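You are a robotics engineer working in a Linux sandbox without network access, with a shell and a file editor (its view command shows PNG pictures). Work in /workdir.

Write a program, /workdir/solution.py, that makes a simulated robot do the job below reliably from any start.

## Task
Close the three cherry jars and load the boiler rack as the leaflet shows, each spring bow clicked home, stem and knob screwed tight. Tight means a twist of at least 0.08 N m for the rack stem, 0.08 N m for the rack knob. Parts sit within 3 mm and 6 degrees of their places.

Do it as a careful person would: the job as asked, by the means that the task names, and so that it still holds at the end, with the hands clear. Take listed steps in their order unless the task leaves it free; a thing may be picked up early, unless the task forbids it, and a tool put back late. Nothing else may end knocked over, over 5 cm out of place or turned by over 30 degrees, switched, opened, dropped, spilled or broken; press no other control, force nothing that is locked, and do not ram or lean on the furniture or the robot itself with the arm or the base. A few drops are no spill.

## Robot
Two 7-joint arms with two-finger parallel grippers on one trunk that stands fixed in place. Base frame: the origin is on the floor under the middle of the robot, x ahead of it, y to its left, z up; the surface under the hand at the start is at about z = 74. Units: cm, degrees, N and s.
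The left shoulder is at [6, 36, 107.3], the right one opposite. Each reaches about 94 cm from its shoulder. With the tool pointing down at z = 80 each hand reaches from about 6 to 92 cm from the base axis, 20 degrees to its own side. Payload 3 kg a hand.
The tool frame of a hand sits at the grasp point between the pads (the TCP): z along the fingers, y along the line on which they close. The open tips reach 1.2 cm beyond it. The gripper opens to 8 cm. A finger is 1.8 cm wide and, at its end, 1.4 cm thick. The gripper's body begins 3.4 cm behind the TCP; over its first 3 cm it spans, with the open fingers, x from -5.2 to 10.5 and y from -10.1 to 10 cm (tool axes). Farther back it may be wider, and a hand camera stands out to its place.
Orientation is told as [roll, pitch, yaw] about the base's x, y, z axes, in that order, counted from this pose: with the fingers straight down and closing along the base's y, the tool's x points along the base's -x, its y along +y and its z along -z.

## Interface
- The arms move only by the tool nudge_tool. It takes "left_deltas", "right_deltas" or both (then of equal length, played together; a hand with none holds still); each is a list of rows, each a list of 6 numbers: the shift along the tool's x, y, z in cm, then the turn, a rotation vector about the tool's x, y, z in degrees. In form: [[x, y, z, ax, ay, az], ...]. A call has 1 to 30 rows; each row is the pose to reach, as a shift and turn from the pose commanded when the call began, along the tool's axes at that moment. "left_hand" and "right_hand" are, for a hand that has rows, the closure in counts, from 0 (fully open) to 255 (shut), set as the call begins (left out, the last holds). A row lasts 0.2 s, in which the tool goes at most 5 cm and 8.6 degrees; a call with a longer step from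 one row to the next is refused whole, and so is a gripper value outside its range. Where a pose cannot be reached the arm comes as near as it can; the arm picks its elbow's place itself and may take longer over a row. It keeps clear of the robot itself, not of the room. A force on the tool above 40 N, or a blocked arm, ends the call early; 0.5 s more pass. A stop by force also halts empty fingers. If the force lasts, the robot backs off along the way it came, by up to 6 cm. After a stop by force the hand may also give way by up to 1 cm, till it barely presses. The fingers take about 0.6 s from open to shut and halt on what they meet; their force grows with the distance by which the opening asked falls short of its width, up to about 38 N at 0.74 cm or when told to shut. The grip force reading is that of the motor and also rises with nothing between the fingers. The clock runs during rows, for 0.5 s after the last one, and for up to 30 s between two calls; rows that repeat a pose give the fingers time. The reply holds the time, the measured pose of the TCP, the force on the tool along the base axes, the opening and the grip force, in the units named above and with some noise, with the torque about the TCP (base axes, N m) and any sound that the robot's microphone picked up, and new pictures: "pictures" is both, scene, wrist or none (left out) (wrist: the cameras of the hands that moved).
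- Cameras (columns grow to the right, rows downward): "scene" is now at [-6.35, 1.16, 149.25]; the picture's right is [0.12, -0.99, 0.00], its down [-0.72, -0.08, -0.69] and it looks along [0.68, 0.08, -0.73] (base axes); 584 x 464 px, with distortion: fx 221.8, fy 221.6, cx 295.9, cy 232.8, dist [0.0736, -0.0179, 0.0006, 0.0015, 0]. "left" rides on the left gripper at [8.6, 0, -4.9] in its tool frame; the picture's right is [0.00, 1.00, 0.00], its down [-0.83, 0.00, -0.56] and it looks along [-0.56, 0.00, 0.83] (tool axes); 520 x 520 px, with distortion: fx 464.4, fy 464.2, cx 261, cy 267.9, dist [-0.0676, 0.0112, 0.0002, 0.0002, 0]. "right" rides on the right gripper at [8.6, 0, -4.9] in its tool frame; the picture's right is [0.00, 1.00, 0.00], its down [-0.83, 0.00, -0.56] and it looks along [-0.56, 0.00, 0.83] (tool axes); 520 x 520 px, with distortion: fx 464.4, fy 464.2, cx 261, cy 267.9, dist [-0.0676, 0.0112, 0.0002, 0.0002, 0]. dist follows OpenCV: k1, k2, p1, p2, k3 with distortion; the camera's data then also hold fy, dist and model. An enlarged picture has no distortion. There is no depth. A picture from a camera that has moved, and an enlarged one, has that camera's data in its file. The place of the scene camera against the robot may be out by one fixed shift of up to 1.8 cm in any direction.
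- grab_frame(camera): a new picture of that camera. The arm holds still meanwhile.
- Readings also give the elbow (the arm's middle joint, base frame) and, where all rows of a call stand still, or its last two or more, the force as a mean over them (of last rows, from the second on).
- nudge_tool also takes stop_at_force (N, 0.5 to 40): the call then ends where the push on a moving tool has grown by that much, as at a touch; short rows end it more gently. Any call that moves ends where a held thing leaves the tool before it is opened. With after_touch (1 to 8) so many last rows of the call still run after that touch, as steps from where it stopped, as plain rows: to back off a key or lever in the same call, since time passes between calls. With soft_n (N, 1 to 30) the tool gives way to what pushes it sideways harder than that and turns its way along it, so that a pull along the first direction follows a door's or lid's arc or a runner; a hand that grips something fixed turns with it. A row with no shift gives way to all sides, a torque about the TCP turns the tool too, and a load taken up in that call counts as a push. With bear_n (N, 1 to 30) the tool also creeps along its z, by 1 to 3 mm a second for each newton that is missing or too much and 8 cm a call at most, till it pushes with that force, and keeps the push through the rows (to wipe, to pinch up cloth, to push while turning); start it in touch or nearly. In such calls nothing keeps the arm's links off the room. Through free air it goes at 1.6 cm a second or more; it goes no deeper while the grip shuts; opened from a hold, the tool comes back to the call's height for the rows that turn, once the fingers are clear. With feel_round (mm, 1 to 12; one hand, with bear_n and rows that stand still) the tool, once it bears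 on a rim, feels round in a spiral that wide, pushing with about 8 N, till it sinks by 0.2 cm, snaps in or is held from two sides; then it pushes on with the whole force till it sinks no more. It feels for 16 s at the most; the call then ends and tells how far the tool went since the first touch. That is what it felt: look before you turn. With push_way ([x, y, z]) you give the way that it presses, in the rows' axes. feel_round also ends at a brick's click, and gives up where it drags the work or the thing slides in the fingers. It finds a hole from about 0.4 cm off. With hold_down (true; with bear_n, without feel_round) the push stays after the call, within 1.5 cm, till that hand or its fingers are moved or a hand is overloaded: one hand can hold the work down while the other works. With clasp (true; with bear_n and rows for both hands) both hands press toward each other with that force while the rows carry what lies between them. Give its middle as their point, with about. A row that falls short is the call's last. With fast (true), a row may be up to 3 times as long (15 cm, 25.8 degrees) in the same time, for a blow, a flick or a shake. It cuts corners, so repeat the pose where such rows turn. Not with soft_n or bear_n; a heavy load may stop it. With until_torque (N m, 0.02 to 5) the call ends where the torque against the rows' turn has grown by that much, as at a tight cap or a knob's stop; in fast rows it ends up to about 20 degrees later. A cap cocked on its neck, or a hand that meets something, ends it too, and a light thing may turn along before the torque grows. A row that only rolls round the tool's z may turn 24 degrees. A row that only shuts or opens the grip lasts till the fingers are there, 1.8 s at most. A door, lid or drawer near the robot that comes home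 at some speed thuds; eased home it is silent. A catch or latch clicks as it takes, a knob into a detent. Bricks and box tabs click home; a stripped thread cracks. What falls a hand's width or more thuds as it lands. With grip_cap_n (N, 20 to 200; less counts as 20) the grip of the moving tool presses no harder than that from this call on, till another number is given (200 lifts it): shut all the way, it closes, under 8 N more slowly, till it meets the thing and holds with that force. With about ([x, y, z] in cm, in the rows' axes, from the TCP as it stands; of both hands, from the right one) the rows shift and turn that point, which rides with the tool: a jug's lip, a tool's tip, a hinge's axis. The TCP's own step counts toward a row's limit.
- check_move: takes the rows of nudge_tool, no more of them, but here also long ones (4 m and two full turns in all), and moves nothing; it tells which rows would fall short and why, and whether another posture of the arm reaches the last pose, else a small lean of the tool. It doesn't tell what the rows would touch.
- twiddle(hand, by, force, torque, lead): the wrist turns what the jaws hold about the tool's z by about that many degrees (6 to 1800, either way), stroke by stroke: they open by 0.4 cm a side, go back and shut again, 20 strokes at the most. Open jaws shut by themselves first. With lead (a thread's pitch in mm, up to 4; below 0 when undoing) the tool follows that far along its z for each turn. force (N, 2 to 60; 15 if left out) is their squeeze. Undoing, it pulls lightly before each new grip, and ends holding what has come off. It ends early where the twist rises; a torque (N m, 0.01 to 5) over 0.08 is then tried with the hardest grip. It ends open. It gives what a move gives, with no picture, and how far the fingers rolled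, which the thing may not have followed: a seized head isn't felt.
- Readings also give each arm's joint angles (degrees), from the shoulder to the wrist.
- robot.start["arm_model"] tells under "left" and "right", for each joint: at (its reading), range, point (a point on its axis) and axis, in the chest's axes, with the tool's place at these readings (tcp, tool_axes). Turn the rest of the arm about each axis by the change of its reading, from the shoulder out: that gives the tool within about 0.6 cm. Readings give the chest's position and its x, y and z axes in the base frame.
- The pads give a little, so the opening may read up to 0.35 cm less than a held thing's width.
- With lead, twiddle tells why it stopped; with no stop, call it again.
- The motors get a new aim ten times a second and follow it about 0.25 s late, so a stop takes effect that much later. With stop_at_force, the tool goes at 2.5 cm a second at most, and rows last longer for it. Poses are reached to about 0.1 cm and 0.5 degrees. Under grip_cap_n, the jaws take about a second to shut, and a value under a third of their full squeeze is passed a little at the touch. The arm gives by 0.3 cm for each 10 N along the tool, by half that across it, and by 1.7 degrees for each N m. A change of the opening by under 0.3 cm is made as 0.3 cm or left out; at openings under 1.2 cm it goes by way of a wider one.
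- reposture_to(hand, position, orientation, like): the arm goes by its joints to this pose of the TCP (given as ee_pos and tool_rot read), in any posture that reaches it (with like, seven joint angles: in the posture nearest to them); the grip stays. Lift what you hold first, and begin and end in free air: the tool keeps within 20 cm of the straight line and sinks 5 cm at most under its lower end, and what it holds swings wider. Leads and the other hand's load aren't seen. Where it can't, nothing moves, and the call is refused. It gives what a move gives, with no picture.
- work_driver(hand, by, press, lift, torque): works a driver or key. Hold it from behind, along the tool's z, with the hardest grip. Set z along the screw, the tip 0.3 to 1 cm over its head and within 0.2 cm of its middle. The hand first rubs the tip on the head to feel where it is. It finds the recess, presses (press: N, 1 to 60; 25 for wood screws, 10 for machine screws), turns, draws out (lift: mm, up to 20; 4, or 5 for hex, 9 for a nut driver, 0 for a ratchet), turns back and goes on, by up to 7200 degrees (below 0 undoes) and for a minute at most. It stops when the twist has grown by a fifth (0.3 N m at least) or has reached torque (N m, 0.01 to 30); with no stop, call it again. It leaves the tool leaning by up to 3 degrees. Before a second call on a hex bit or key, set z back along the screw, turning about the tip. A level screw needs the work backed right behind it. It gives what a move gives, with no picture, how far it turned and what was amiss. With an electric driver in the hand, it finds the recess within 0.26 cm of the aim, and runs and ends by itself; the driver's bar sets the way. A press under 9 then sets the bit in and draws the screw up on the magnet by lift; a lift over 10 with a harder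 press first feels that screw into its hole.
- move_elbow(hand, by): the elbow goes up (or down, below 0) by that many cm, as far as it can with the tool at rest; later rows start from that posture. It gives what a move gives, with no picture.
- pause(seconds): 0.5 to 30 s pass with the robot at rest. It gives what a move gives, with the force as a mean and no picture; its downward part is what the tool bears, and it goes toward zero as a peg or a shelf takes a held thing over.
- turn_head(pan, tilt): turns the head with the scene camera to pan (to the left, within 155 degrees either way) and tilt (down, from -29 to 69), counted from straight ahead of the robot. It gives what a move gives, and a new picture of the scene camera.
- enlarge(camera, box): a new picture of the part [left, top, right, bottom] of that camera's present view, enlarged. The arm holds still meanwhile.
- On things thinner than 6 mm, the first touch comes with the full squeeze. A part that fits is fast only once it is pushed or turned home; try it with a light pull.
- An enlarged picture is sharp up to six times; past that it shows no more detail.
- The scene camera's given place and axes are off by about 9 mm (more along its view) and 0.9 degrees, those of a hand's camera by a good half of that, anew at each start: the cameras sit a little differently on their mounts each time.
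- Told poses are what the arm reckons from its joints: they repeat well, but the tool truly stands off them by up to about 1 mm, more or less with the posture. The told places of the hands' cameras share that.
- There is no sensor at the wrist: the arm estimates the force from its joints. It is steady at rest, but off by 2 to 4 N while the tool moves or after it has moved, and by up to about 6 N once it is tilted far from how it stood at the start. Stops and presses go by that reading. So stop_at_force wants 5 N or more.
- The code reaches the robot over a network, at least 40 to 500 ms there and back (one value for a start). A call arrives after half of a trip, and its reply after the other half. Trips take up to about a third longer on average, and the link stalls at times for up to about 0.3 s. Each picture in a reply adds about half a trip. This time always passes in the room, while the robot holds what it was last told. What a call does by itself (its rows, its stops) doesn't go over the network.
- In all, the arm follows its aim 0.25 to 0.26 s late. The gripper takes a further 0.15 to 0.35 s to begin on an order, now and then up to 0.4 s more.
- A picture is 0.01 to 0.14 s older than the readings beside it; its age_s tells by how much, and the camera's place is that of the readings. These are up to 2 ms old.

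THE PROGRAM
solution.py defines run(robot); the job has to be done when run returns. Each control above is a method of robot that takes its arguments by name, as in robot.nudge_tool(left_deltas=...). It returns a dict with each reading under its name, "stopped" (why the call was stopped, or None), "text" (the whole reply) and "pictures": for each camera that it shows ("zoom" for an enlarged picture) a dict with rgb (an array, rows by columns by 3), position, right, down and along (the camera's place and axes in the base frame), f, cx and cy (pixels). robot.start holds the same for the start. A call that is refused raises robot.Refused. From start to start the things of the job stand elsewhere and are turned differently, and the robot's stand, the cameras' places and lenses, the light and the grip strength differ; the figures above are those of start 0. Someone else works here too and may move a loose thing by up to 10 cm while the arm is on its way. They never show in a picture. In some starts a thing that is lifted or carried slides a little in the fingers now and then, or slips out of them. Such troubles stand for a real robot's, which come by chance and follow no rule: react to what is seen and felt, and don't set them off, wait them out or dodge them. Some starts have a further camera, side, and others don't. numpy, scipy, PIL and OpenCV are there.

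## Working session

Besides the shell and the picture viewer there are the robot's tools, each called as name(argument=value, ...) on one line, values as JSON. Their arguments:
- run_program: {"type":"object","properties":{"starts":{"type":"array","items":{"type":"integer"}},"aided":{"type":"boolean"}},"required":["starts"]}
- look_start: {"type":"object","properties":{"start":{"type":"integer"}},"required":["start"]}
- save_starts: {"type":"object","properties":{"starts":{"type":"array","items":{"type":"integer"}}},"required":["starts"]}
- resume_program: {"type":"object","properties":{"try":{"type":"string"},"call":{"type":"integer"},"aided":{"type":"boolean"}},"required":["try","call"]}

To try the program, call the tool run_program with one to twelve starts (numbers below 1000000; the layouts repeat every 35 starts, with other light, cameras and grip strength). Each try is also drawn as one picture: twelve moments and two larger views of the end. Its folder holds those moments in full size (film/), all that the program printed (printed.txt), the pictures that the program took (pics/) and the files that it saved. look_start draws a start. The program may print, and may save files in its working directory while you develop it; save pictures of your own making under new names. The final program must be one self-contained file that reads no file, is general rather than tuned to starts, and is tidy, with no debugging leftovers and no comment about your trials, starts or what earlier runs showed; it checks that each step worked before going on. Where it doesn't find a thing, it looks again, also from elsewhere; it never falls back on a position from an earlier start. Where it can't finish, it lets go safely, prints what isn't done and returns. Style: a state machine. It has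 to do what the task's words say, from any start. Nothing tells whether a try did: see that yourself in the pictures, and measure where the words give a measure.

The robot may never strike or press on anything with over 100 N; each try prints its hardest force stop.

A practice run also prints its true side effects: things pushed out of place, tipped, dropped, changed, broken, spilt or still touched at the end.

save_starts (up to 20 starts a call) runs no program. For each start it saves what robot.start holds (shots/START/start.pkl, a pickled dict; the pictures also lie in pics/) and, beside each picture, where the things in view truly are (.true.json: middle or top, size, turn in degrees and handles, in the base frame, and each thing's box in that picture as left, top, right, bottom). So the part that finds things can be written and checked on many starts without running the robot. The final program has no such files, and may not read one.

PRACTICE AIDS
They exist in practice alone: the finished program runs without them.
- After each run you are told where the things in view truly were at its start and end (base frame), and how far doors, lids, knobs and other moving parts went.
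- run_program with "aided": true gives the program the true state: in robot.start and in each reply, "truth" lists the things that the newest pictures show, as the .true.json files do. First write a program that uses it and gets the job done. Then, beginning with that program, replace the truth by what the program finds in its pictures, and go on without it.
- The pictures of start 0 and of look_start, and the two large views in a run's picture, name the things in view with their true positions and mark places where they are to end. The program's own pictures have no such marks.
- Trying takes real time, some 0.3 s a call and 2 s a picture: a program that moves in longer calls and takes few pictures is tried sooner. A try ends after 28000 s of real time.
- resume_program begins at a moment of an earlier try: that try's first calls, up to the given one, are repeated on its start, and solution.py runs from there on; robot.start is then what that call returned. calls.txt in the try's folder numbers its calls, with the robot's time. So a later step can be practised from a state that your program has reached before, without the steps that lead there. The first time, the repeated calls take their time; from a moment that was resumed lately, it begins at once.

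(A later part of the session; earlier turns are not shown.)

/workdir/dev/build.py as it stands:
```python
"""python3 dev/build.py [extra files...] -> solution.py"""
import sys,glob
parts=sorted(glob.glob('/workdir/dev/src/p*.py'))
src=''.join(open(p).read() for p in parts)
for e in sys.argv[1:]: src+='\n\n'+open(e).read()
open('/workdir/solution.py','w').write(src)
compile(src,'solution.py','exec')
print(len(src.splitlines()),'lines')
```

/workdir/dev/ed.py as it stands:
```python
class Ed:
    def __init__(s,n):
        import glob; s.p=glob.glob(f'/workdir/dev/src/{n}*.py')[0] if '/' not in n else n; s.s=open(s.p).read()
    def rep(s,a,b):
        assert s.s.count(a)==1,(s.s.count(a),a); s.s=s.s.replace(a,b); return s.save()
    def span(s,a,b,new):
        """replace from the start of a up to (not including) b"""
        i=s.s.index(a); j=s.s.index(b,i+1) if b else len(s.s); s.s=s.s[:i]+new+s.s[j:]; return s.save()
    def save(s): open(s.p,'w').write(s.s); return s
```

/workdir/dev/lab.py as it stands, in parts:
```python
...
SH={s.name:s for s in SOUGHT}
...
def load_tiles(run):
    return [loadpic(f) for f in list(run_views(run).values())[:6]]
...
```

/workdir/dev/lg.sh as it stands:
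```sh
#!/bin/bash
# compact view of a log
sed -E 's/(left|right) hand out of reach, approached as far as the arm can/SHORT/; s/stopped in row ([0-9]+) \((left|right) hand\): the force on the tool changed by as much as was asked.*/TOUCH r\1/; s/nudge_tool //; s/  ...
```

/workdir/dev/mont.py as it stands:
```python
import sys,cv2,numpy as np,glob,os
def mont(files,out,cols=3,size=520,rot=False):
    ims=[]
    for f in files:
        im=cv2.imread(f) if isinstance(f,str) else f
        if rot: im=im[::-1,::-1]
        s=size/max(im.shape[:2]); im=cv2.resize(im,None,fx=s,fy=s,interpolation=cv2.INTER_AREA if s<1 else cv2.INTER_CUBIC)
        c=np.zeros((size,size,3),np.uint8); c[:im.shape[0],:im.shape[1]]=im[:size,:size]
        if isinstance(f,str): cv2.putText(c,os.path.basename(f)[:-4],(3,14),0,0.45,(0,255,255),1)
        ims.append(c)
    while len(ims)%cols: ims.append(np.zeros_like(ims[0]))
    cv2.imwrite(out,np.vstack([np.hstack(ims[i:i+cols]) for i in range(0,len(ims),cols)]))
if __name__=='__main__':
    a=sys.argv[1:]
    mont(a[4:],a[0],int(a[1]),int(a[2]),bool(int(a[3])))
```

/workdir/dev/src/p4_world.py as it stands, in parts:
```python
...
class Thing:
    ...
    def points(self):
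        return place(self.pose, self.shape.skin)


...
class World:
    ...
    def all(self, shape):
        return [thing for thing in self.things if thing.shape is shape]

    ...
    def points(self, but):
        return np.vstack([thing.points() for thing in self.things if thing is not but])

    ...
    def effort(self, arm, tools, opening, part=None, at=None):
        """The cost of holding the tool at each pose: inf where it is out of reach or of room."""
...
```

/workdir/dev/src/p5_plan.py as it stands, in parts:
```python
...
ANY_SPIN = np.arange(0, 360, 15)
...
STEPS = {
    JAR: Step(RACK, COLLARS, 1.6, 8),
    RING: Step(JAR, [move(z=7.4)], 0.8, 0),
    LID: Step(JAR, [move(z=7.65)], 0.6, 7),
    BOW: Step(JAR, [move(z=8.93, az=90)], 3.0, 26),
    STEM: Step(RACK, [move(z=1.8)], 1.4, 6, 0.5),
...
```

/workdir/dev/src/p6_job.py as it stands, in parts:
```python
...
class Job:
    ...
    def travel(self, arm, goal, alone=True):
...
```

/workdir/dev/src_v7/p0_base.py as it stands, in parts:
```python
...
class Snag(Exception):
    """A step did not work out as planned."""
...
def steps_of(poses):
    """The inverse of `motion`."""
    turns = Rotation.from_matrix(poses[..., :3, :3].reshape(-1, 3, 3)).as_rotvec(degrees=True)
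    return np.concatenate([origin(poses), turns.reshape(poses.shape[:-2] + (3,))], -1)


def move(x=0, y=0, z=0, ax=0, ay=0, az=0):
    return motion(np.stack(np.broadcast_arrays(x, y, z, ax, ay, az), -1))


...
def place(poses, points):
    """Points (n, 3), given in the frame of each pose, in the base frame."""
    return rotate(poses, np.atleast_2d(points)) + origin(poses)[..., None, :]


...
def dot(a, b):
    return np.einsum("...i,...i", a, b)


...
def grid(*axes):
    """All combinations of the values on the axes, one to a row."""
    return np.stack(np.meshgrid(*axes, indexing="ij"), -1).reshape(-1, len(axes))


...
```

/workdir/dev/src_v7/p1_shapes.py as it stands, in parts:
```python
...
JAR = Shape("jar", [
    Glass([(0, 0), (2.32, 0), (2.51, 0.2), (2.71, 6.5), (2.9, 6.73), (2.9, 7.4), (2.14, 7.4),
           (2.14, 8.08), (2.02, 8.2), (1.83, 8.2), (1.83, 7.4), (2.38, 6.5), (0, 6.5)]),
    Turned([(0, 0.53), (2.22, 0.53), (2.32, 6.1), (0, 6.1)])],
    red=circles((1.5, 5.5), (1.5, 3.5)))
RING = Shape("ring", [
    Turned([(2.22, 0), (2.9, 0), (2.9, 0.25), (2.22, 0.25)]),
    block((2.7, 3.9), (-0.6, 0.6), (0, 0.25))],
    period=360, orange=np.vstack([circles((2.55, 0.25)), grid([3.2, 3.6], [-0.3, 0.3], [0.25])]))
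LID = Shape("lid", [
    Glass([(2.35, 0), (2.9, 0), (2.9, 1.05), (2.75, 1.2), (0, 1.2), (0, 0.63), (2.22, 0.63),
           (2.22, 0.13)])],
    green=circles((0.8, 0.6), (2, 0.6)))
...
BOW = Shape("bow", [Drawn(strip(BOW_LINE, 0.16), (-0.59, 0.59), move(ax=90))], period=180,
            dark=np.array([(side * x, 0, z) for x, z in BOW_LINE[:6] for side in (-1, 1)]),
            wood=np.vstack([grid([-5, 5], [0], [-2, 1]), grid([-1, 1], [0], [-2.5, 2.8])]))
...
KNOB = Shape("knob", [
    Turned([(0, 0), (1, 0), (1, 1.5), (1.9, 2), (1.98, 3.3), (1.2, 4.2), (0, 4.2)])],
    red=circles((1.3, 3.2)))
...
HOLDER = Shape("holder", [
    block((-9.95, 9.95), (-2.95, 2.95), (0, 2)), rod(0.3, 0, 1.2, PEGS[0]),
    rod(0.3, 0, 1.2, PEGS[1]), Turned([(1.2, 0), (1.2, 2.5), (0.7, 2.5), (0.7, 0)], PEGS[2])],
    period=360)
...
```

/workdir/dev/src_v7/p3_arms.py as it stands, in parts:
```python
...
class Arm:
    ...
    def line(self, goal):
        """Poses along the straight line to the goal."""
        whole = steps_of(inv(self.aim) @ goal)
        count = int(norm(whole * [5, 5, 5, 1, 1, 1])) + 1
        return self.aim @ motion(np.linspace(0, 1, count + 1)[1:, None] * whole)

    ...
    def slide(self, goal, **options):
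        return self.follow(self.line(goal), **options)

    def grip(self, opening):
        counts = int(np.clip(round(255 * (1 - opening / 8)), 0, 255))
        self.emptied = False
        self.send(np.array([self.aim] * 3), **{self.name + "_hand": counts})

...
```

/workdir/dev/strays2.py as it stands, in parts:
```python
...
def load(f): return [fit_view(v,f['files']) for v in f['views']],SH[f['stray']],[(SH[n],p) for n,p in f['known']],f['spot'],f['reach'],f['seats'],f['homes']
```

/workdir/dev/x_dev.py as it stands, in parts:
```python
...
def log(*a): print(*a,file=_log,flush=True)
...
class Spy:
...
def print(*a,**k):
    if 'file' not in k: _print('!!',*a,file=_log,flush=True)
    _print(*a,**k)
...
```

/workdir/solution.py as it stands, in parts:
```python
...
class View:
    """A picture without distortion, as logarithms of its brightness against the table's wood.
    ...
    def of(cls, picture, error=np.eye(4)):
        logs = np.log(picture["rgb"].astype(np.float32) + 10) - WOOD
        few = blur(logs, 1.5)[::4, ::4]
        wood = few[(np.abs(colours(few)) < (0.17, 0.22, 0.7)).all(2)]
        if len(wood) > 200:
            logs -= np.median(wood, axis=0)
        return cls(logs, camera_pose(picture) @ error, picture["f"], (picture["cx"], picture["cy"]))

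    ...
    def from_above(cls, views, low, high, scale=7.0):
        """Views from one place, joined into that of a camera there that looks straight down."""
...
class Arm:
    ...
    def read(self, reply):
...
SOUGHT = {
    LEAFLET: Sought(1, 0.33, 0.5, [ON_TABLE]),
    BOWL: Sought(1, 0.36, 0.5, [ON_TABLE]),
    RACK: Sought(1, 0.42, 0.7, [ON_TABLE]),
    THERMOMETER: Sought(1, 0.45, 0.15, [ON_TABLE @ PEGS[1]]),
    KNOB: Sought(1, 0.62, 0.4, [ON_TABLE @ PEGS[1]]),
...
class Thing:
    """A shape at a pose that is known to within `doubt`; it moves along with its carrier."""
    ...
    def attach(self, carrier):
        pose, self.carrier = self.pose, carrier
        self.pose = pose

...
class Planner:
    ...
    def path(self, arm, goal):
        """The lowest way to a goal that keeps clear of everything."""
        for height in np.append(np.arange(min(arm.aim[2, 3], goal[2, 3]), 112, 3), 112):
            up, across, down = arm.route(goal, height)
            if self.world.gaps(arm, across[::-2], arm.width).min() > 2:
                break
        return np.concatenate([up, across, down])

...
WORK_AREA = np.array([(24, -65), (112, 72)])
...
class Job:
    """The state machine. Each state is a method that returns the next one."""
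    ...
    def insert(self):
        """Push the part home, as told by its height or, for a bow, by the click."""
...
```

```bash
cd /workdir; cat > /tmp/e.py <<'E'
import sys; sys.path.insert(0,'/workdir/dev')
from ed import Ed
Ed('p5').rep('np.outer([0, 3.5, 7], way)','np.outer(np.linspace(0, 7, 7), way)')
E
python3 /tmp/e.py; cat > dev/mkresume.py <<'E'
"""python3 dev/mkresume.py run world_index -> solution.py that goes on from that world (dev only)"""
import sys,pickle,base64,zlib,subprocess; sys.path.insert(0,'/workdir/dev')
from lab import *
run=sys.argv[1]; C=pickle.load(open(f'/workdir/runs/{run}/calls.pkl','rb')); n=int(sys.argv[2])
w=[w for w in C['worlds'] if w['n']<=n][-1]; st=C['start']
st['pictures']={k:{**v,'rgb':np.zeros(v['rgb'].shape[:2],bool)} for k,v in st['pictures'].items()}
t=View.from_above([View.of(p) for p in load_tiles(run)],WORK_AREA[0]-[4,10],WORK_AREA[1]+[38,13])
blob=base64.b64encode(zlib.compress(pickle.dumps((st,w,(t.logs[::2,::2].astype(np.float16),t.camera,t.focal/2,t.centre/2))))).decode()
open('/tmp/x_res.py','w').write(f'''
import base64,zlib
def run(robot):
    global SPY,JOB
    st,w,tb=pickle.loads(zlib.decompress(base64.b64decode("{blob}")))
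    SPY=Spy(robot); now=robot.start; SPY.start=st; JOB=J=Job(SPY); SH={{s.name:s for s in SOUGHT}}; W=J.world
    for a,e in zip(J.arms,w['errors']): a.camera_error=e; a.read(now); a.aim=a.pose
    for n,p,db,dn,c in w['things']: t=Thing(SH[n],p,db); t.done=dn; t.reviewed=db>.2; W.things.append(t)
    for t,x in zip(W.things,w['things']):
        if isinstance(x[4],int): t.attach(W.things[x[4]])
    J.uncalibrated=[]; J.planner.table=View(tb[0].astype(np.float32),*tb[1:]); J.survey=J.choose
    try: J.run()
    except Exception: log(traceback.format_exc()); print('CRASH',traceback.format_exc()[-300:])
    pickle.dump(FITS,open('fits.pkl','wb'))
''')
print('world at call',w['n'],[(t[0],t[3]) for t in w['things'] if not t[3]][-6:])
subprocess.run(['python3','/workdir/dev/build.py','/workdir/dev/x_dev.py','/tmp/x_res.py'])
E
python3 dev/mkresume.py 038_start189 900; tail -3 runs/038_start189/calls.txt; tail -3 runs/038_start182/calls.txt;  tail -3 runs/038_start192/calls.txt
```

```text
2276 lines
world at call 815 [('bowl', False), ('rack', False), ('holder', False), ('tray', False), ('bow stand', False), ('thermometer', False)]
814 3011.6 s nudge_tool
815 3012.1 s enlarge
816 3047.2 s nudge_tool
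726 2275.5 s enlarge
727 2285.6 s nudge_tool
728 2289.0 s nudge_tool
687 2197.5 s nudge_tool
688 2197.7 s enlarge
689 2233.0 s nudge_tool
```

resume_program(try="runs/038_start189", call=816, aided=true)

```text
start 189: the program ran to its end; ended at 2964 s after 52 calls; force stops 0; side effects: none; picture: runs/040_start189/film.png
truly, at the start (base frame, cm): boiler rack middle [61.2, 7.2, 76.3], turned -4.0 degrees; cherry jar middle [44.7, 11.6, 78.1], turned 98.0 degrees; rubber ring middle [41.5, -15.0, 76.5], turned -160.0 degrees; glass lid middle [49.9, -11.9, 77.0], turned -70.0 degrees; cherry jar middle [36.5, 32.2, 78.1], turned 158.0 degrees; rubber ring middle [44.4, -23.0, 76.5], turned -160.0 degrees; glass lid middle [52.8, -19.9, 77.0], turned -70.0 degrees; cherry jar middle [45.9, 38.4, 78.1], turned -101.0 degrees; rubber ring middle [47.4, -30.9, 76.5], turned -160.0 degrees; glass lid middle [55.7, -27.9, 77.0], turned -70.0 degrees; boiler thermometer middle [69.5, 37.7, 84.2], turned -101.0 degrees; spring bow middle [70.1, -36.8, 74.6], turned -10.0 degrees; spring bow middle [75.4, -7.5, 74.6], turned 94.0 degrees; spring bow middle [78.0, -19.9, 74.6], turned -84.0 degrees; rack stem middle [66.9, 23.9, 83.1], turned -101.0 degrees; rack knob middle [68.2, 30.8, 78.1], turned -101.0 degrees
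truly, at the end (base frame, cm): boiler rack middle [56.7, 2.6, 76.3], turned -5.0 degrees; cherry jar middle [61.4, -0.6, 79.3], turned 119.0 degrees; rubber ring middle [61.7, -1.0, 82.7], turned -38.0 degrees; glass lid middle [53.1, -9.2, 74.6], turned -41.0 degrees; cherry jar middle [57.1, 8.2, 79.3], turned 93.0 degrees; rubber ring middle [51.5, 0.0, 76.9], turned -161.0 degrees; glass lid middle [57.1, 8.2, 83.4], turned -133.0 degrees; cherry jar middle [45.6, 19.8, 76.7], turned 137.0 degrees; rubber ring middle [47.3, -34.2, 76.5], turned -146.0 degrees; glass lid middle [54.6, -29.4, 77.0], turned -55.0 degrees; boiler thermometer middle [63.3, 5.7, 83.4], turned 123.0 degrees; spring bow middle [48.6, -1.3, 75.6], turned -65.0 degrees; spring bow middle [61.9, -1.0, 82.5], turned 55.0 degrees; spring bow middle [56.8, 6.9, 83.1], turned -4.0 degrees; rack stem middle [64.4, 15.7, 75.3], turned 135.0 degrees; rack knob middle [68.7, 29.5, 78.1], turned -128.0 degrees
push_free: row 1 steps farther than a row can; nothing moved
The jars are closed, the rack is loaded.
```

```bash
cd /workdir; dev/lg.sh runs/040_start189/log.txt | head -60; cat runs/040_start189/calls.txt | tail -56 | head -12
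```

```text
[0] t=0 choose
[0] t=0 push_free
 [3] move_elbow left p=[24.69, 8.84, 117.59] F=[-2.9, 3.5, 1.6] w=.0 q=[-62.1, 61.3, 160.3, 166.8, -87.9, 101.6, 112.8] {'SHORT': 'row 1'}
 [3] elbow left off [-31.11 15.75 15.63] roll 4 -> [-13.84 2.16 2.32] -2 moved [-.01 .05 -.04 -.1 -.1 -.01]
!! push_free: row 1 steps farther than a row can; nothing moved
[3] t=2768.9 recover
[5] t=2774.5 choose
[5] t=2774.5 push_free
[10] t=2824.9 choose
[10] t=2824.9 review
 [11] elbow left off [-1.87 -20.88 14.94] roll -36 -> [-.93 -4.76 .76] -10 moved [.05 -.04 -.12 .1 -.1 0.]
 [14] holder ok sup=.33 sh=1.00 mv[1.12 .96 -0.] 
[14] t=2833.1 choose
[14] t=2833.1 seek
 [21] STRAY thermometer spot=[72. 29.] r=20 m=.50 at=[72.04 39.85 76.05] up=1.00 err=[.03 .03 .05] tilt=.1/0 (18s)
 [28] STRAY thermometer spot=[72. 40.] r=6 m=.54 at=[72.05 39.89 76.01] up=1.00 err=[.05 .06 .01] tilt=.3/0 (14s)
[28] t=2889.3 choose
 PLAN thermometer at [72.05 39.89 76.01] left cost=.6 tilt=0 roll=44 i=0 
[28] t=2889.3 locate
 [30] thermometer ok sup=.77/.78 sh=.93 mv[-.03 -.07 -0.] err=[.04 0. .01] tilt=.2/0
 [32] thermometer ok sup=.79/.79 sh=.93 mv[-.01 -.02 .01] err=[.02 -.01 .02] tilt=.1/0
[32] t=2911.5 grasp
[37] t=2924.2 carry
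 [40] held thermometer ok sup=.69/.76 sh=.77 mv[-.03 -.1 .03] err=[.1 -.05 .03] tilt=.2/0
 [40] rack ok sup=.58/.58 sh=.61 mv[-.01 -.03 0.] err=[.09 .01 .05] dyaw=.2 tilt=.0/0
 [43] held thermometer ok sup=.71/.76 sh=.78 mv[-.01 .02 .02] err=[.07 -.02 .08] tilt=.3/1
 [43] rack ok sup=.55/.55 sh=.58 mv[0. -.01 0.] err=[.1 -0. .05] dyaw=.3 tilt=.0/0
[44] t=2941.8 insert
 [45] left p=[63.2, 5.51, 90.22] F=[-2.0, -.3, -.1] w=1.4 TOUCH r25
[45] t=2947.8 release
[47] t=2952.1 check
 [49] rack ok sup=.57/.57 sh=.60 mv[-.01 0. 0.] err=[.09 -0. .05] dyaw=.5 tilt=.0/0
 [49] thermometer ok sup=.78/.79 sh=.84 mv[-.01 -0. .01] err=[.06 -0. .01] tilt=.3/0
[49] t=2953.7 choose
[49] t=2953.7 let_go
!! The jars are closed, the rack is loaded.
812 2690.3 s move_elbow
813 2691.8 s nudge_tool
814 2696.4 s nudge_tool
815 2696.9 s enlarge
816 2729.6 s nudge_tool
817 2762.0 s nudge_tool
818 2766.7 s nudge_tool
819 2768.9 s move_elbow
820 2771.6 s nudge_tool
821 2774.5 s nudge_tool
822 2806.6 s nudge_tool
823 2812.9 s nudge_tool
```

View /workdir/runs/040_start189/film.png

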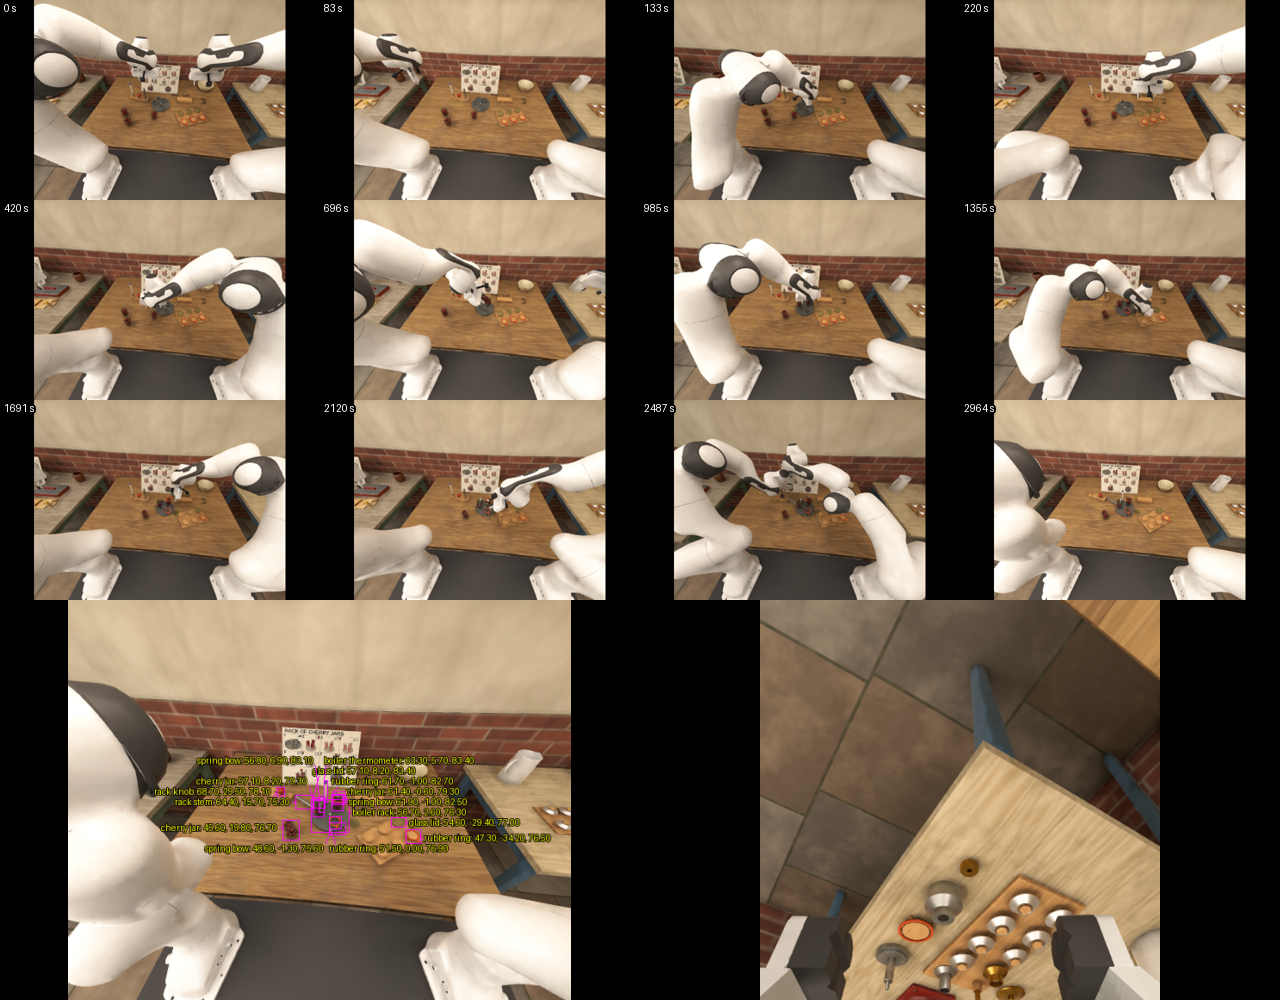

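```bash
cd /workdir; cat > /tmp/e.py <<'E'
import sys; sys.path.insert(0,'/workdir/dev')
from ed import Ed
Ed('p3').rep('''        steps = steps_of(inv(np.concatenate([[self.aim], path[:-1]])) @ path)
''','''        path = np.concatenate([self.line(path[0]), path[1:]])
        steps = steps_of(inv(np.concatenate([[self.aim], path[:-1]])) @ path)
''')
E
python3 /tmp/e.py; cat > dev/x_lay.py <<'E'
# ---- practice (dev only): topples the rods along a fixture, then lets the job recover ----
for _k in (JAR,RING,LID,BOW,KNOB): del STEPS[_k]
MOST_SETBACKS,MOST_PLANS=4,7
TRIED=set(); _carry=Job.carry
def carry(self):
    plan=self.plan; arm,part=plan.arm,plan.part
    if part.shape in TRIED: return _carry(self)
    TRIED.add(part.shape); rng=np.random.default_rng(int(abs(self.robot.start['left_ee_pos'][0]*1000))+len(TRIED))
    H=self.world.all(HOLDER)[0].pose; opts=[]
    for side,way in product((1,-1),(1,-1)):
        foot=H@move(-way*rng.uniform(6,9),side*(2.95+part.shape.radius+.45),.35,az=(90-90*way)-way*side*rng.uniform(1,4))
        path=place(foot,grid(np.arange(0,17.),[0],[.3]))
        others=np.vstack([t.points() for t in self.world.things if t is not part and t.shape is not HOLDER])
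        if cKDTree(others).query(path)[0].min()<1.5: continue
        poses=foot@move(ay=20)@move(az=ANY_SPIN); tools=poses@inv(part.local)
        c=self.world.effort(arm,tools,6,part,poses[0])+20*np.abs(dot(tools[:,:3,1],foot[:3,0]))
        opts.append((c.min()+rng.uniform(0,3),tools[c.argmin()]))
    if not opts or min(o[0] for o in opts)>12: log('   NO LAY'); return _carry(self)
    tool=min(opts,key=lambda o:o[0])[1]
    self.travel(arm,move(z=6)@tool); arm.slide(tool,pace=.5,stop_at_force=8); arm.grip(6); arm.slide(move(z=5)@arm.aim); arm.emptied=True
    log('   DROP',part.shape.name); raise Snag('toppled on purpose')
carry.__name__='carry'; Job.carry=carry
E
python3 dev/build.py dev/x_dev.py dev/x_lay.py
```

```text
2285 lines
```

run_program(starts=[224,227,210,213,215,233], aided=true)

```text
start 224: the program ran to its end; ended at 1340 s after 385 calls; force stops 0; side effects: none; picture: runs/041_start224/film.png
truly, at the start (base frame, cm): boiler rack middle [61.2, 7.2, 76.3], turned -4.0 degrees; cherry jar middle [44.7, 11.6, 78.1], turned 98.0 degrees; rubber ring middle [41.5, -15.0, 76.5], turned -160.0 degrees; glass lid middle [49.9, -11.9, 77.0], turned -70.0 degrees; cherry jar middle [36.5, 32.2, 78.1], turned 158.0 degrees; rubber ring middle [44.4, -22.9, 76.5], turned -160.0 degrees; glass lid middle [52.8, -19.9, 77.0], turned -70.0 degrees; cherry jar middle [45.8, 38.4, 78.1], turned -101.0 degrees; rubber ring middle [47.4, -30.9, 76.5], turned -160.0 degrees; glass lid middle [55.7, -27.9, 77.0], turned -70.0 degrees; boiler thermometer middle [69.5, 37.7, 84.2], turned -101.0 degrees; spring bow middle [70.1, -36.8, 74.6], turned -10.0 degrees; spring bow middle [75.4, -7.4, 74.6], turned 94.0 degrees; spring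 bow middle [78.0, -19.9, 74.6], turned -83.0 degrees; rack stem middle [66.9, 23.9, 83.1], turned -101.0 degrees; rack knob middle [68.2, 30.8, 78.1], turned -101.0 degrees
truly, at the end (base frame, cm): boiler rack middle [61.0, 7.3, 76.3], turned -5.0 degrees; cherry jar middle [44.7, 11.6, 78.1], turned 98.0 degrees; rubber ring middle [41.5, -15.0, 76.5], turned -160.0 degrees; glass lid middle [49.9, -11.9, 77.0], turned -70.0 degrees; cherry jar middle [36.5, 32.2, 78.1], turned 158.0 degrees; rubber ring middle [44.4, -22.9, 76.5], turned -160.0 degrees; glass lid middle [52.8, -19.9, 77.0], turned -70.0 degrees; cherry jar middle [45.8, 38.4, 78.1], turned -101.0 degrees; rubber ring middle [47.4, -30.9, 76.5], turned -160.0 degrees; glass lid middle [55.7, -27.9, 77.0], turned -70.0 degrees; boiler thermometer middle [67.7, 10.4, 83.4], turned -5.0 degrees; spring bow middle [70.1, -36.8, 74.6], turned -10.0 degrees; spring bow middle [75.4, -7.4, 74.6], turned 94.0 degrees; spring bow middle [78.0, -19.9, 74.6], turned -83.0 degrees; rack stem middle [61.0, 7.3, 82.9], turned 28.0 degrees; rack knob middle [63.4, 33.6, 78.1], turned -129.0 degrees
carry: toppled on purpose
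carry: toppled on purpose
The jars are closed, the rack is loaded.

start 227: the program ran to its end; ended at 1261 s after 353 calls; force stops 0; side effects: none; picture: runs/041_start227/film.png
truly, at the start (base frame, cm): boiler rack middle [61.6, 7.1, 76.3], turned 178.0 degrees; cherry jar middle [41.0, 2.3, 78.1], turned -143.0 degrees; rubber ring middle [47.2, -10.2, 76.5], turned -176.0 degrees; glass lid middle [56.1, -9.5, 77.0], turned -86.0 degrees; cherry jar middle [41.5, 22.1, 78.1], turned 94.0 degrees; rubber ring middle [47.8, -18.6, 76.5], turned -176.0 degrees; glass lid middle [56.7, -18.0, 77.0], turned -86.0 degrees; cherry jar middle [62.3, 33.5, 78.1], turned 32.0 degrees; rubber ring middle [48.4, -27.1, 76.5], turned -176.0 degrees; glass lid middle [57.3, -26.5, 77.0], turned -86.0 degrees; boiler thermometer middle [74.3, 40.7, 84.2], turned -75.0 degrees; spring bow middle [77.9, 4.7, 74.6], turned -97.0 degrees; spring bow middle [79.1, -10.6, 74.6], turned -93.0 degrees; spring bow middle [76.0, -30.2, 74.6], turned -178.0 degrees; rack stem middle [78.0, 27.2, 83.1], turned -75.0 degrees; rack knob middle [76.1, 34.0, 78.1], turned -75.0 degrees
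truly, at the end (base frame, cm): boiler rack middle [61.6, 7.1, 76.3], turned 178.0 degrees; cherry jar middle [41.0, 2.3, 78.1], turned -143.0 degrees; rubber ring middle [47.2, -10.2, 76.5], turned -176.0 degrees; glass lid middle [56.1, -9.5, 77.0], turned -86.0 degrees; cherry jar middle [41.5, 22.1, 78.1], turned 94.0 degrees; rubber ring middle [47.8, -18.6, 76.5], turned -176.0 degrees; glass lid middle [56.7, -18.0, 77.0], turned -86.0 degrees; cherry jar middle [62.3, 33.5, 78.1], turned 32.0 degrees; rubber ring middle [48.4, -27.1, 76.5], turned -176.0 degrees; glass lid middle [57.3, -26.5, 77.0], turned -86.0 degrees; boiler thermometer middle [110.9, 35.7, 74.7], turned -16.0 degrees; spring bow middle [77.9, 4.7, 74.6], turned -97.0 degrees; spring bow middle [76.0, -30.2, 74.6], turned -178.0 degrees; rack stem middle [61.6, 7.1, 82.9], turned -2.0 degrees; rack knob middle [76.1, 34.0, 78.1], turned -75.0 degrees
carry: toppled on purpose
carry: toppled on purpose
No hand can get a thermometer to its place.
Not in place: 1 x thermometer.

start 210: the program ran to its end; ended at 1410 s after 373 calls; force stops 0; side effects: none; picture: runs/041_start210/film.png
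truly, at the start (base frame, cm): boiler rack middle [57.9, 3.7, 76.3], turned 179.0 degrees; cherry jar middle [42.1, 38.7, 78.1], turned -177.0 degrees; rubber ring middle [47.9, -14.9, 76.5], turned 175.0 degrees; glass lid middle [56.8, -15.7, 77.0], turned -95.0 degrees; cherry jar middle [41.5, 15.7, 78.1], turned -62.0 degrees; rubber ring middle [47.2, -23.4, 76.5], turned 175.0 degrees; glass lid middle [56.1, -24.1, 77.0], turned -95.0 degrees; cherry jar middle [53.3, 35.5, 78.1], turned -82.0 degrees; rubber ring middle [46.5, -31.9, 76.5], turned 175.0 degrees; glass lid middle [55.4, -32.6, 77.0], turned -95.0 degrees; boiler thermometer middle [72.4, 37.5, 84.2], turned -119.0 degrees; spring bow middle [71.2, -37.6, 74.6], turned 117.0 degrees; spring bow middle [74.9, -2.1, 74.6], turned -107.0 degrees; spring bow middle [77.6, -26.1, 74.6], turned 42.0 degrees; rack stem middle [65.6, 25.3, 83.1], turned -119.0 degrees; rack knob middle [69.0, 31.4, 78.1], turned -119.0 degrees
truly, at the end (base frame, cm): boiler rack middle [58.0, 3.7, 76.3], turned 179.0 degrees; cherry jar middle [42.1, 38.7, 78.1], turned -177.0 degrees; rubber ring middle [47.9, -14.9, 76.5], turned 175.0 degrees; glass lid middle [56.8, -15.7, 77.0], turned -95.0 degrees; cherry jar middle [41.5, 15.7, 78.1], turned -62.0 degrees; rubber ring middle [47.2, -23.4, 76.5], turned 175.0 degrees; glass lid middle [56.1, -24.1, 77.0], turned -95.0 degrees; cherry jar middle [53.3, 35.5, 78.1], turned -82.0 degrees; rubber ring middle [46.5, -31.9, 76.5], turned 175.0 degrees; glass lid middle [55.4, -32.6, 77.0], turned -95.0 degrees; boiler thermometer middle [51.5, 0.2, 83.4], turned -61.0 degrees; spring bow middle [71.2, -37.6, 74.6], turned 117.0 degrees; spring bow middle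 [74.9, -2.1, 74.6], turned -107.0 degrees; spring bow middle [77.6, -26.1, 74.6], turned 42.0 degrees; rack stem middle [58.0, 3.7, 82.9], turned 25.0 degrees; rack knob middle [70.9, 29.2, 78.1], turned -130.0 degrees
carry: toppled on purpose
locate: the thermometer isn't where it was
carry: toppled on purpose
grasp: the fingers missed the thermometer
The jars are closed, the rack is loaded.

start 213: the program ran to its end; ended at 813 s after 226 calls; force stops 0; side effects: none; picture: runs/041_start213/film.png
truly, at the start (base frame, cm): boiler rack middle [56.4, 13.5, 76.3], turned -99.0 degrees; cherry jar middle [31.4, 19.0, 78.1], turned -170.0 degrees; rubber ring middle [45.3, -2.9, 76.5], turned 178.0 degrees; glass lid middle [54.2, -3.1, 77.0], turned -92.0 degrees; cherry jar middle [46.0, 37.2, 78.1], turned -82.0 degrees; rubber ring middle [45.1, -11.4, 76.5], turned 178.0 degrees; glass lid middle [54.0, -11.6, 77.0], turned -92.0 degrees; cherry jar middle [45.1, 52.5, 78.1], turned -90.0 degrees; rubber ring middle [44.8, -19.9, 76.5], turned 178.0 degrees; glass lid middle [53.7, -20.1, 77.0], turned -92.0 degrees; boiler thermometer middle [54.8, 43.4, 84.2], turned -77.0 degrees; spring bow middle [72.0, 16.6, 74.6], turned 115.0 degrees; spring bow middle [65.2, -26.0, 74.6], turned 59.0 degrees; spring bow middle [77.7, -13.0, 74.6], turned 141.0 degrees; rack stem middle [58.0, 29.8, 83.1], turned -77.0 degrees; rack knob middle [56.4, 36.6, 78.1], turned -77.0 degrees
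truly, at the end (base frame, cm): boiler rack middle [56.4, 13.5, 76.3], turned -99.0 degrees; cherry jar middle [31.4, 19.0, 78.1], turned -170.0 degrees; rubber ring middle [45.3, -2.9, 76.5], turned 178.0 degrees; glass lid middle [54.2, -3.1, 77.0], turned -92.0 degrees; cherry jar middle [45.5, 37.2, 78.1], turned -79.0 degrees; rubber ring middle [45.1, -11.4, 76.5], turned 178.0 degrees; glass lid middle [54.0, -11.6, 77.0], turned -92.0 degrees; cherry jar middle [45.1, 52.5, 78.1], turned -90.0 degrees; rubber ring middle [44.8, -19.9, 76.5], turned 178.0 degrees; glass lid middle [53.7, -20.1, 77.0], turned -92.0 degrees; boiler thermometer middle [51.0, 43.6, 84.2], turned -94.0 degrees; spring bow middle [72.0, 16.6, 74.6], turned 115.0 degrees; spring bow middle [65.2, -26.0, 74.6], turned 59.0 degrees; spring bow middle [77.7, -13.0, 74.6], turned 141.0 degrees; rack stem middle [57.0, 40.3, 74.8], turned -179.0 degrees; rack knob middle [51.1, 36.6, 78.1], turned -89.0 degrees
carry: toppled on purpose
grasp: the fingers missed the stem
grasp: the fingers missed the stem
carry: stopped in row 2 (left hand): the held thing left the tool; the commanded pose is now the measured one
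grasp: stopped in row 2 (left hand): the held thing left the tool; the commanded pose is now the measured one
Not in place: 1 x stem, 1 x thermometer.

start 215: the program ran to its end; ended at 1089 s after 302 calls; force stops 0; side effects: none; picture: runs/041_start215/film.png
truly, at the start (base frame, cm): boiler rack middle [64.9, 14.2, 76.3], turned -164.0 degrees; cherry jar middle [80.7, 48.6, 78.1], turned 94.0 degrees; rubber ring middle [50.2, -8.4, 76.5], turned -171.0 degrees; glass lid middle [59.0, -7.1, 77.0], turned -81.0 degrees; cherry jar middle [53.1, 40.9, 78.1], turned 176.0 degrees; rubber ring middle [51.5, -16.8, 76.5], turned -171.0 degrees; glass lid middle [60.3, -15.5, 77.0], turned -81.0 degrees; cherry jar middle [45.9, 13.6, 78.1], turned -156.0 degrees; rubber ring middle [52.8, -25.2, 76.5], turned -171.0 degrees; glass lid middle [61.6, -23.9, 77.0], turned -81.0 degrees; boiler thermometer middle [66.9, 50.0, 84.2], turned -78.0 degrees; spring bow middle [80.7, -3.2, 74.6], turned -97.0 degrees; spring bow middle [78.8, -21.1, 74.6], turned 10.0 degrees; spring bow middle [86.7, -12.9, 74.6], turned 24.0 degrees; rack stem middle [69.8, 36.3, 83.1], turned -78.0 degrees; rack knob middle [68.3, 43.2, 78.1], turned -78.0 degrees
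truly, at the end (base frame, cm): boiler rack middle [64.8, 14.2, 76.3], turned -165.0 degrees; cherry jar middle [80.7, 48.6, 78.1], turned 94.0 degrees; rubber ring middle [50.2, -8.4, 76.5], turned -171.0 degrees; glass lid middle [59.0, -7.1, 77.0], turned -81.0 degrees; cherry jar middle [53.0, 40.8, 78.1], turned 175.0 degrees; rubber ring middle [51.5, -16.8, 76.5], turned -171.0 degrees; glass lid middle [60.3, -15.5, 77.0], turned -81.0 degrees; cherry jar middle [45.9, 13.6, 78.1], turned -156.0 degrees; rubber ring middle [52.8, -25.2, 76.5], turned -171.0 degrees; glass lid middle [61.6, -23.9, 77.0], turned -81.0 degrees; boiler thermometer middle [59.7, 9.1, 83.4], turned 68.0 degrees; spring bow middle [80.7, -3.2, 74.6], turned -97.0 degrees; spring bow middle [78.8, -21.1, 74.6], turned 10.0 degrees; spring bow middle [86.7, -12.9, 74.6], turned 24.0 degrees; rack stem middle [64.8, 14.2, 82.9], turned 96.0 degrees; rack knob middle [68.3, 43.2, 78.1], turned -78.0 degrees
carry: toppled on purpose
carry: toppled on purpose
The jars are closed, the rack is loaded.

start 233: the program ran to its end; ended at 1240 s after 356 calls; force stops 0; side effects: none; picture: runs/041_start233/film.png
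truly, at the start (base frame, cm): boiler rack middle [60.1, 8.0, 76.3], turned -173.0 degrees; cherry jar middle [79.1, 16.0, 78.1], turned -116.0 degrees; rubber ring middle [58.3, -9.7, 76.5], turned 174.0 degrees; glass lid middle [67.1, -10.7, 77.0], turned -96.0 degrees; cherry jar middle [89.3, 38.4, 78.1], turned -90.0 degrees; rubber ring middle [57.3, -18.1, 76.5], turned 174.0 degrees; glass lid middle [66.2, -19.1, 77.0], turned -96.0 degrees; cherry jar middle [55.7, 24.0, 78.1], turned 35.0 degrees; rubber ring middle [56.4, -26.6, 76.5], turned 174.0 degrees; glass lid middle [65.3, -27.6, 77.0], turned -96.0 degrees; boiler thermometer middle [75.0, 40.8, 84.2], turned -91.0 degrees; spring bow middle [77.2, -7.5, 76.7], turned -4.0 degrees; spring bow middle [86.7, -17.8, 74.6], turned -95.0 degrees; spring bow middle [82.7, 4.4, 74.6], turned -31.0 degrees; rack stem middle [74.7, 26.8, 83.1], turned -91.0 degrees; rack knob middle [74.8, 33.8, 78.1], turned -91.0 degrees
truly, at the end (base frame, cm): boiler rack middle [60.0, 8.0, 76.3], turned -173.0 degrees; cherry jar middle [79.1, 16.0, 78.1], turned -116.0 degrees; rubber ring middle [58.3, -9.7, 76.5], turned 174.0 degrees; glass lid middle [67.1, -10.7, 77.0], turned -96.0 degrees; cherry jar middle [89.3, 38.4, 78.1], turned -90.0 degrees; rubber ring middle [57.3, -18.1, 76.5], turned 174.0 degrees; glass lid middle [66.2, -19.1, 77.0], turned -96.0 degrees; cherry jar middle [55.7, 24.0, 78.1], turned 35.0 degrees; rubber ring middle [56.4, -26.6, 76.5], turned 174.0 degrees; glass lid middle [65.3, -27.6, 77.0], turned -96.0 degrees; boiler thermometer middle [54.1, 3.6, 83.4], turned 52.0 degrees; spring bow middle [77.2, -7.5, 76.7], turned -4.0 degrees; spring bow middle [86.7, -17.8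, 74.6], turned -95.0 degrees; spring bow middle [82.7, 4.4, 74.6], turned -31.0 degrees; rack stem middle [60.0, 8.0, 82.9], turned 148.0 degrees; rack knob middle [74.8, 33.8, 78.1], turned -91.0 degrees
carry: toppled on purpose
grasp: stopped in row 5 (left hand): the held thing left the tool; the commanded pose is now the measured one
carry: toppled on purpose
The jars are closed, the rack is loaded.
```

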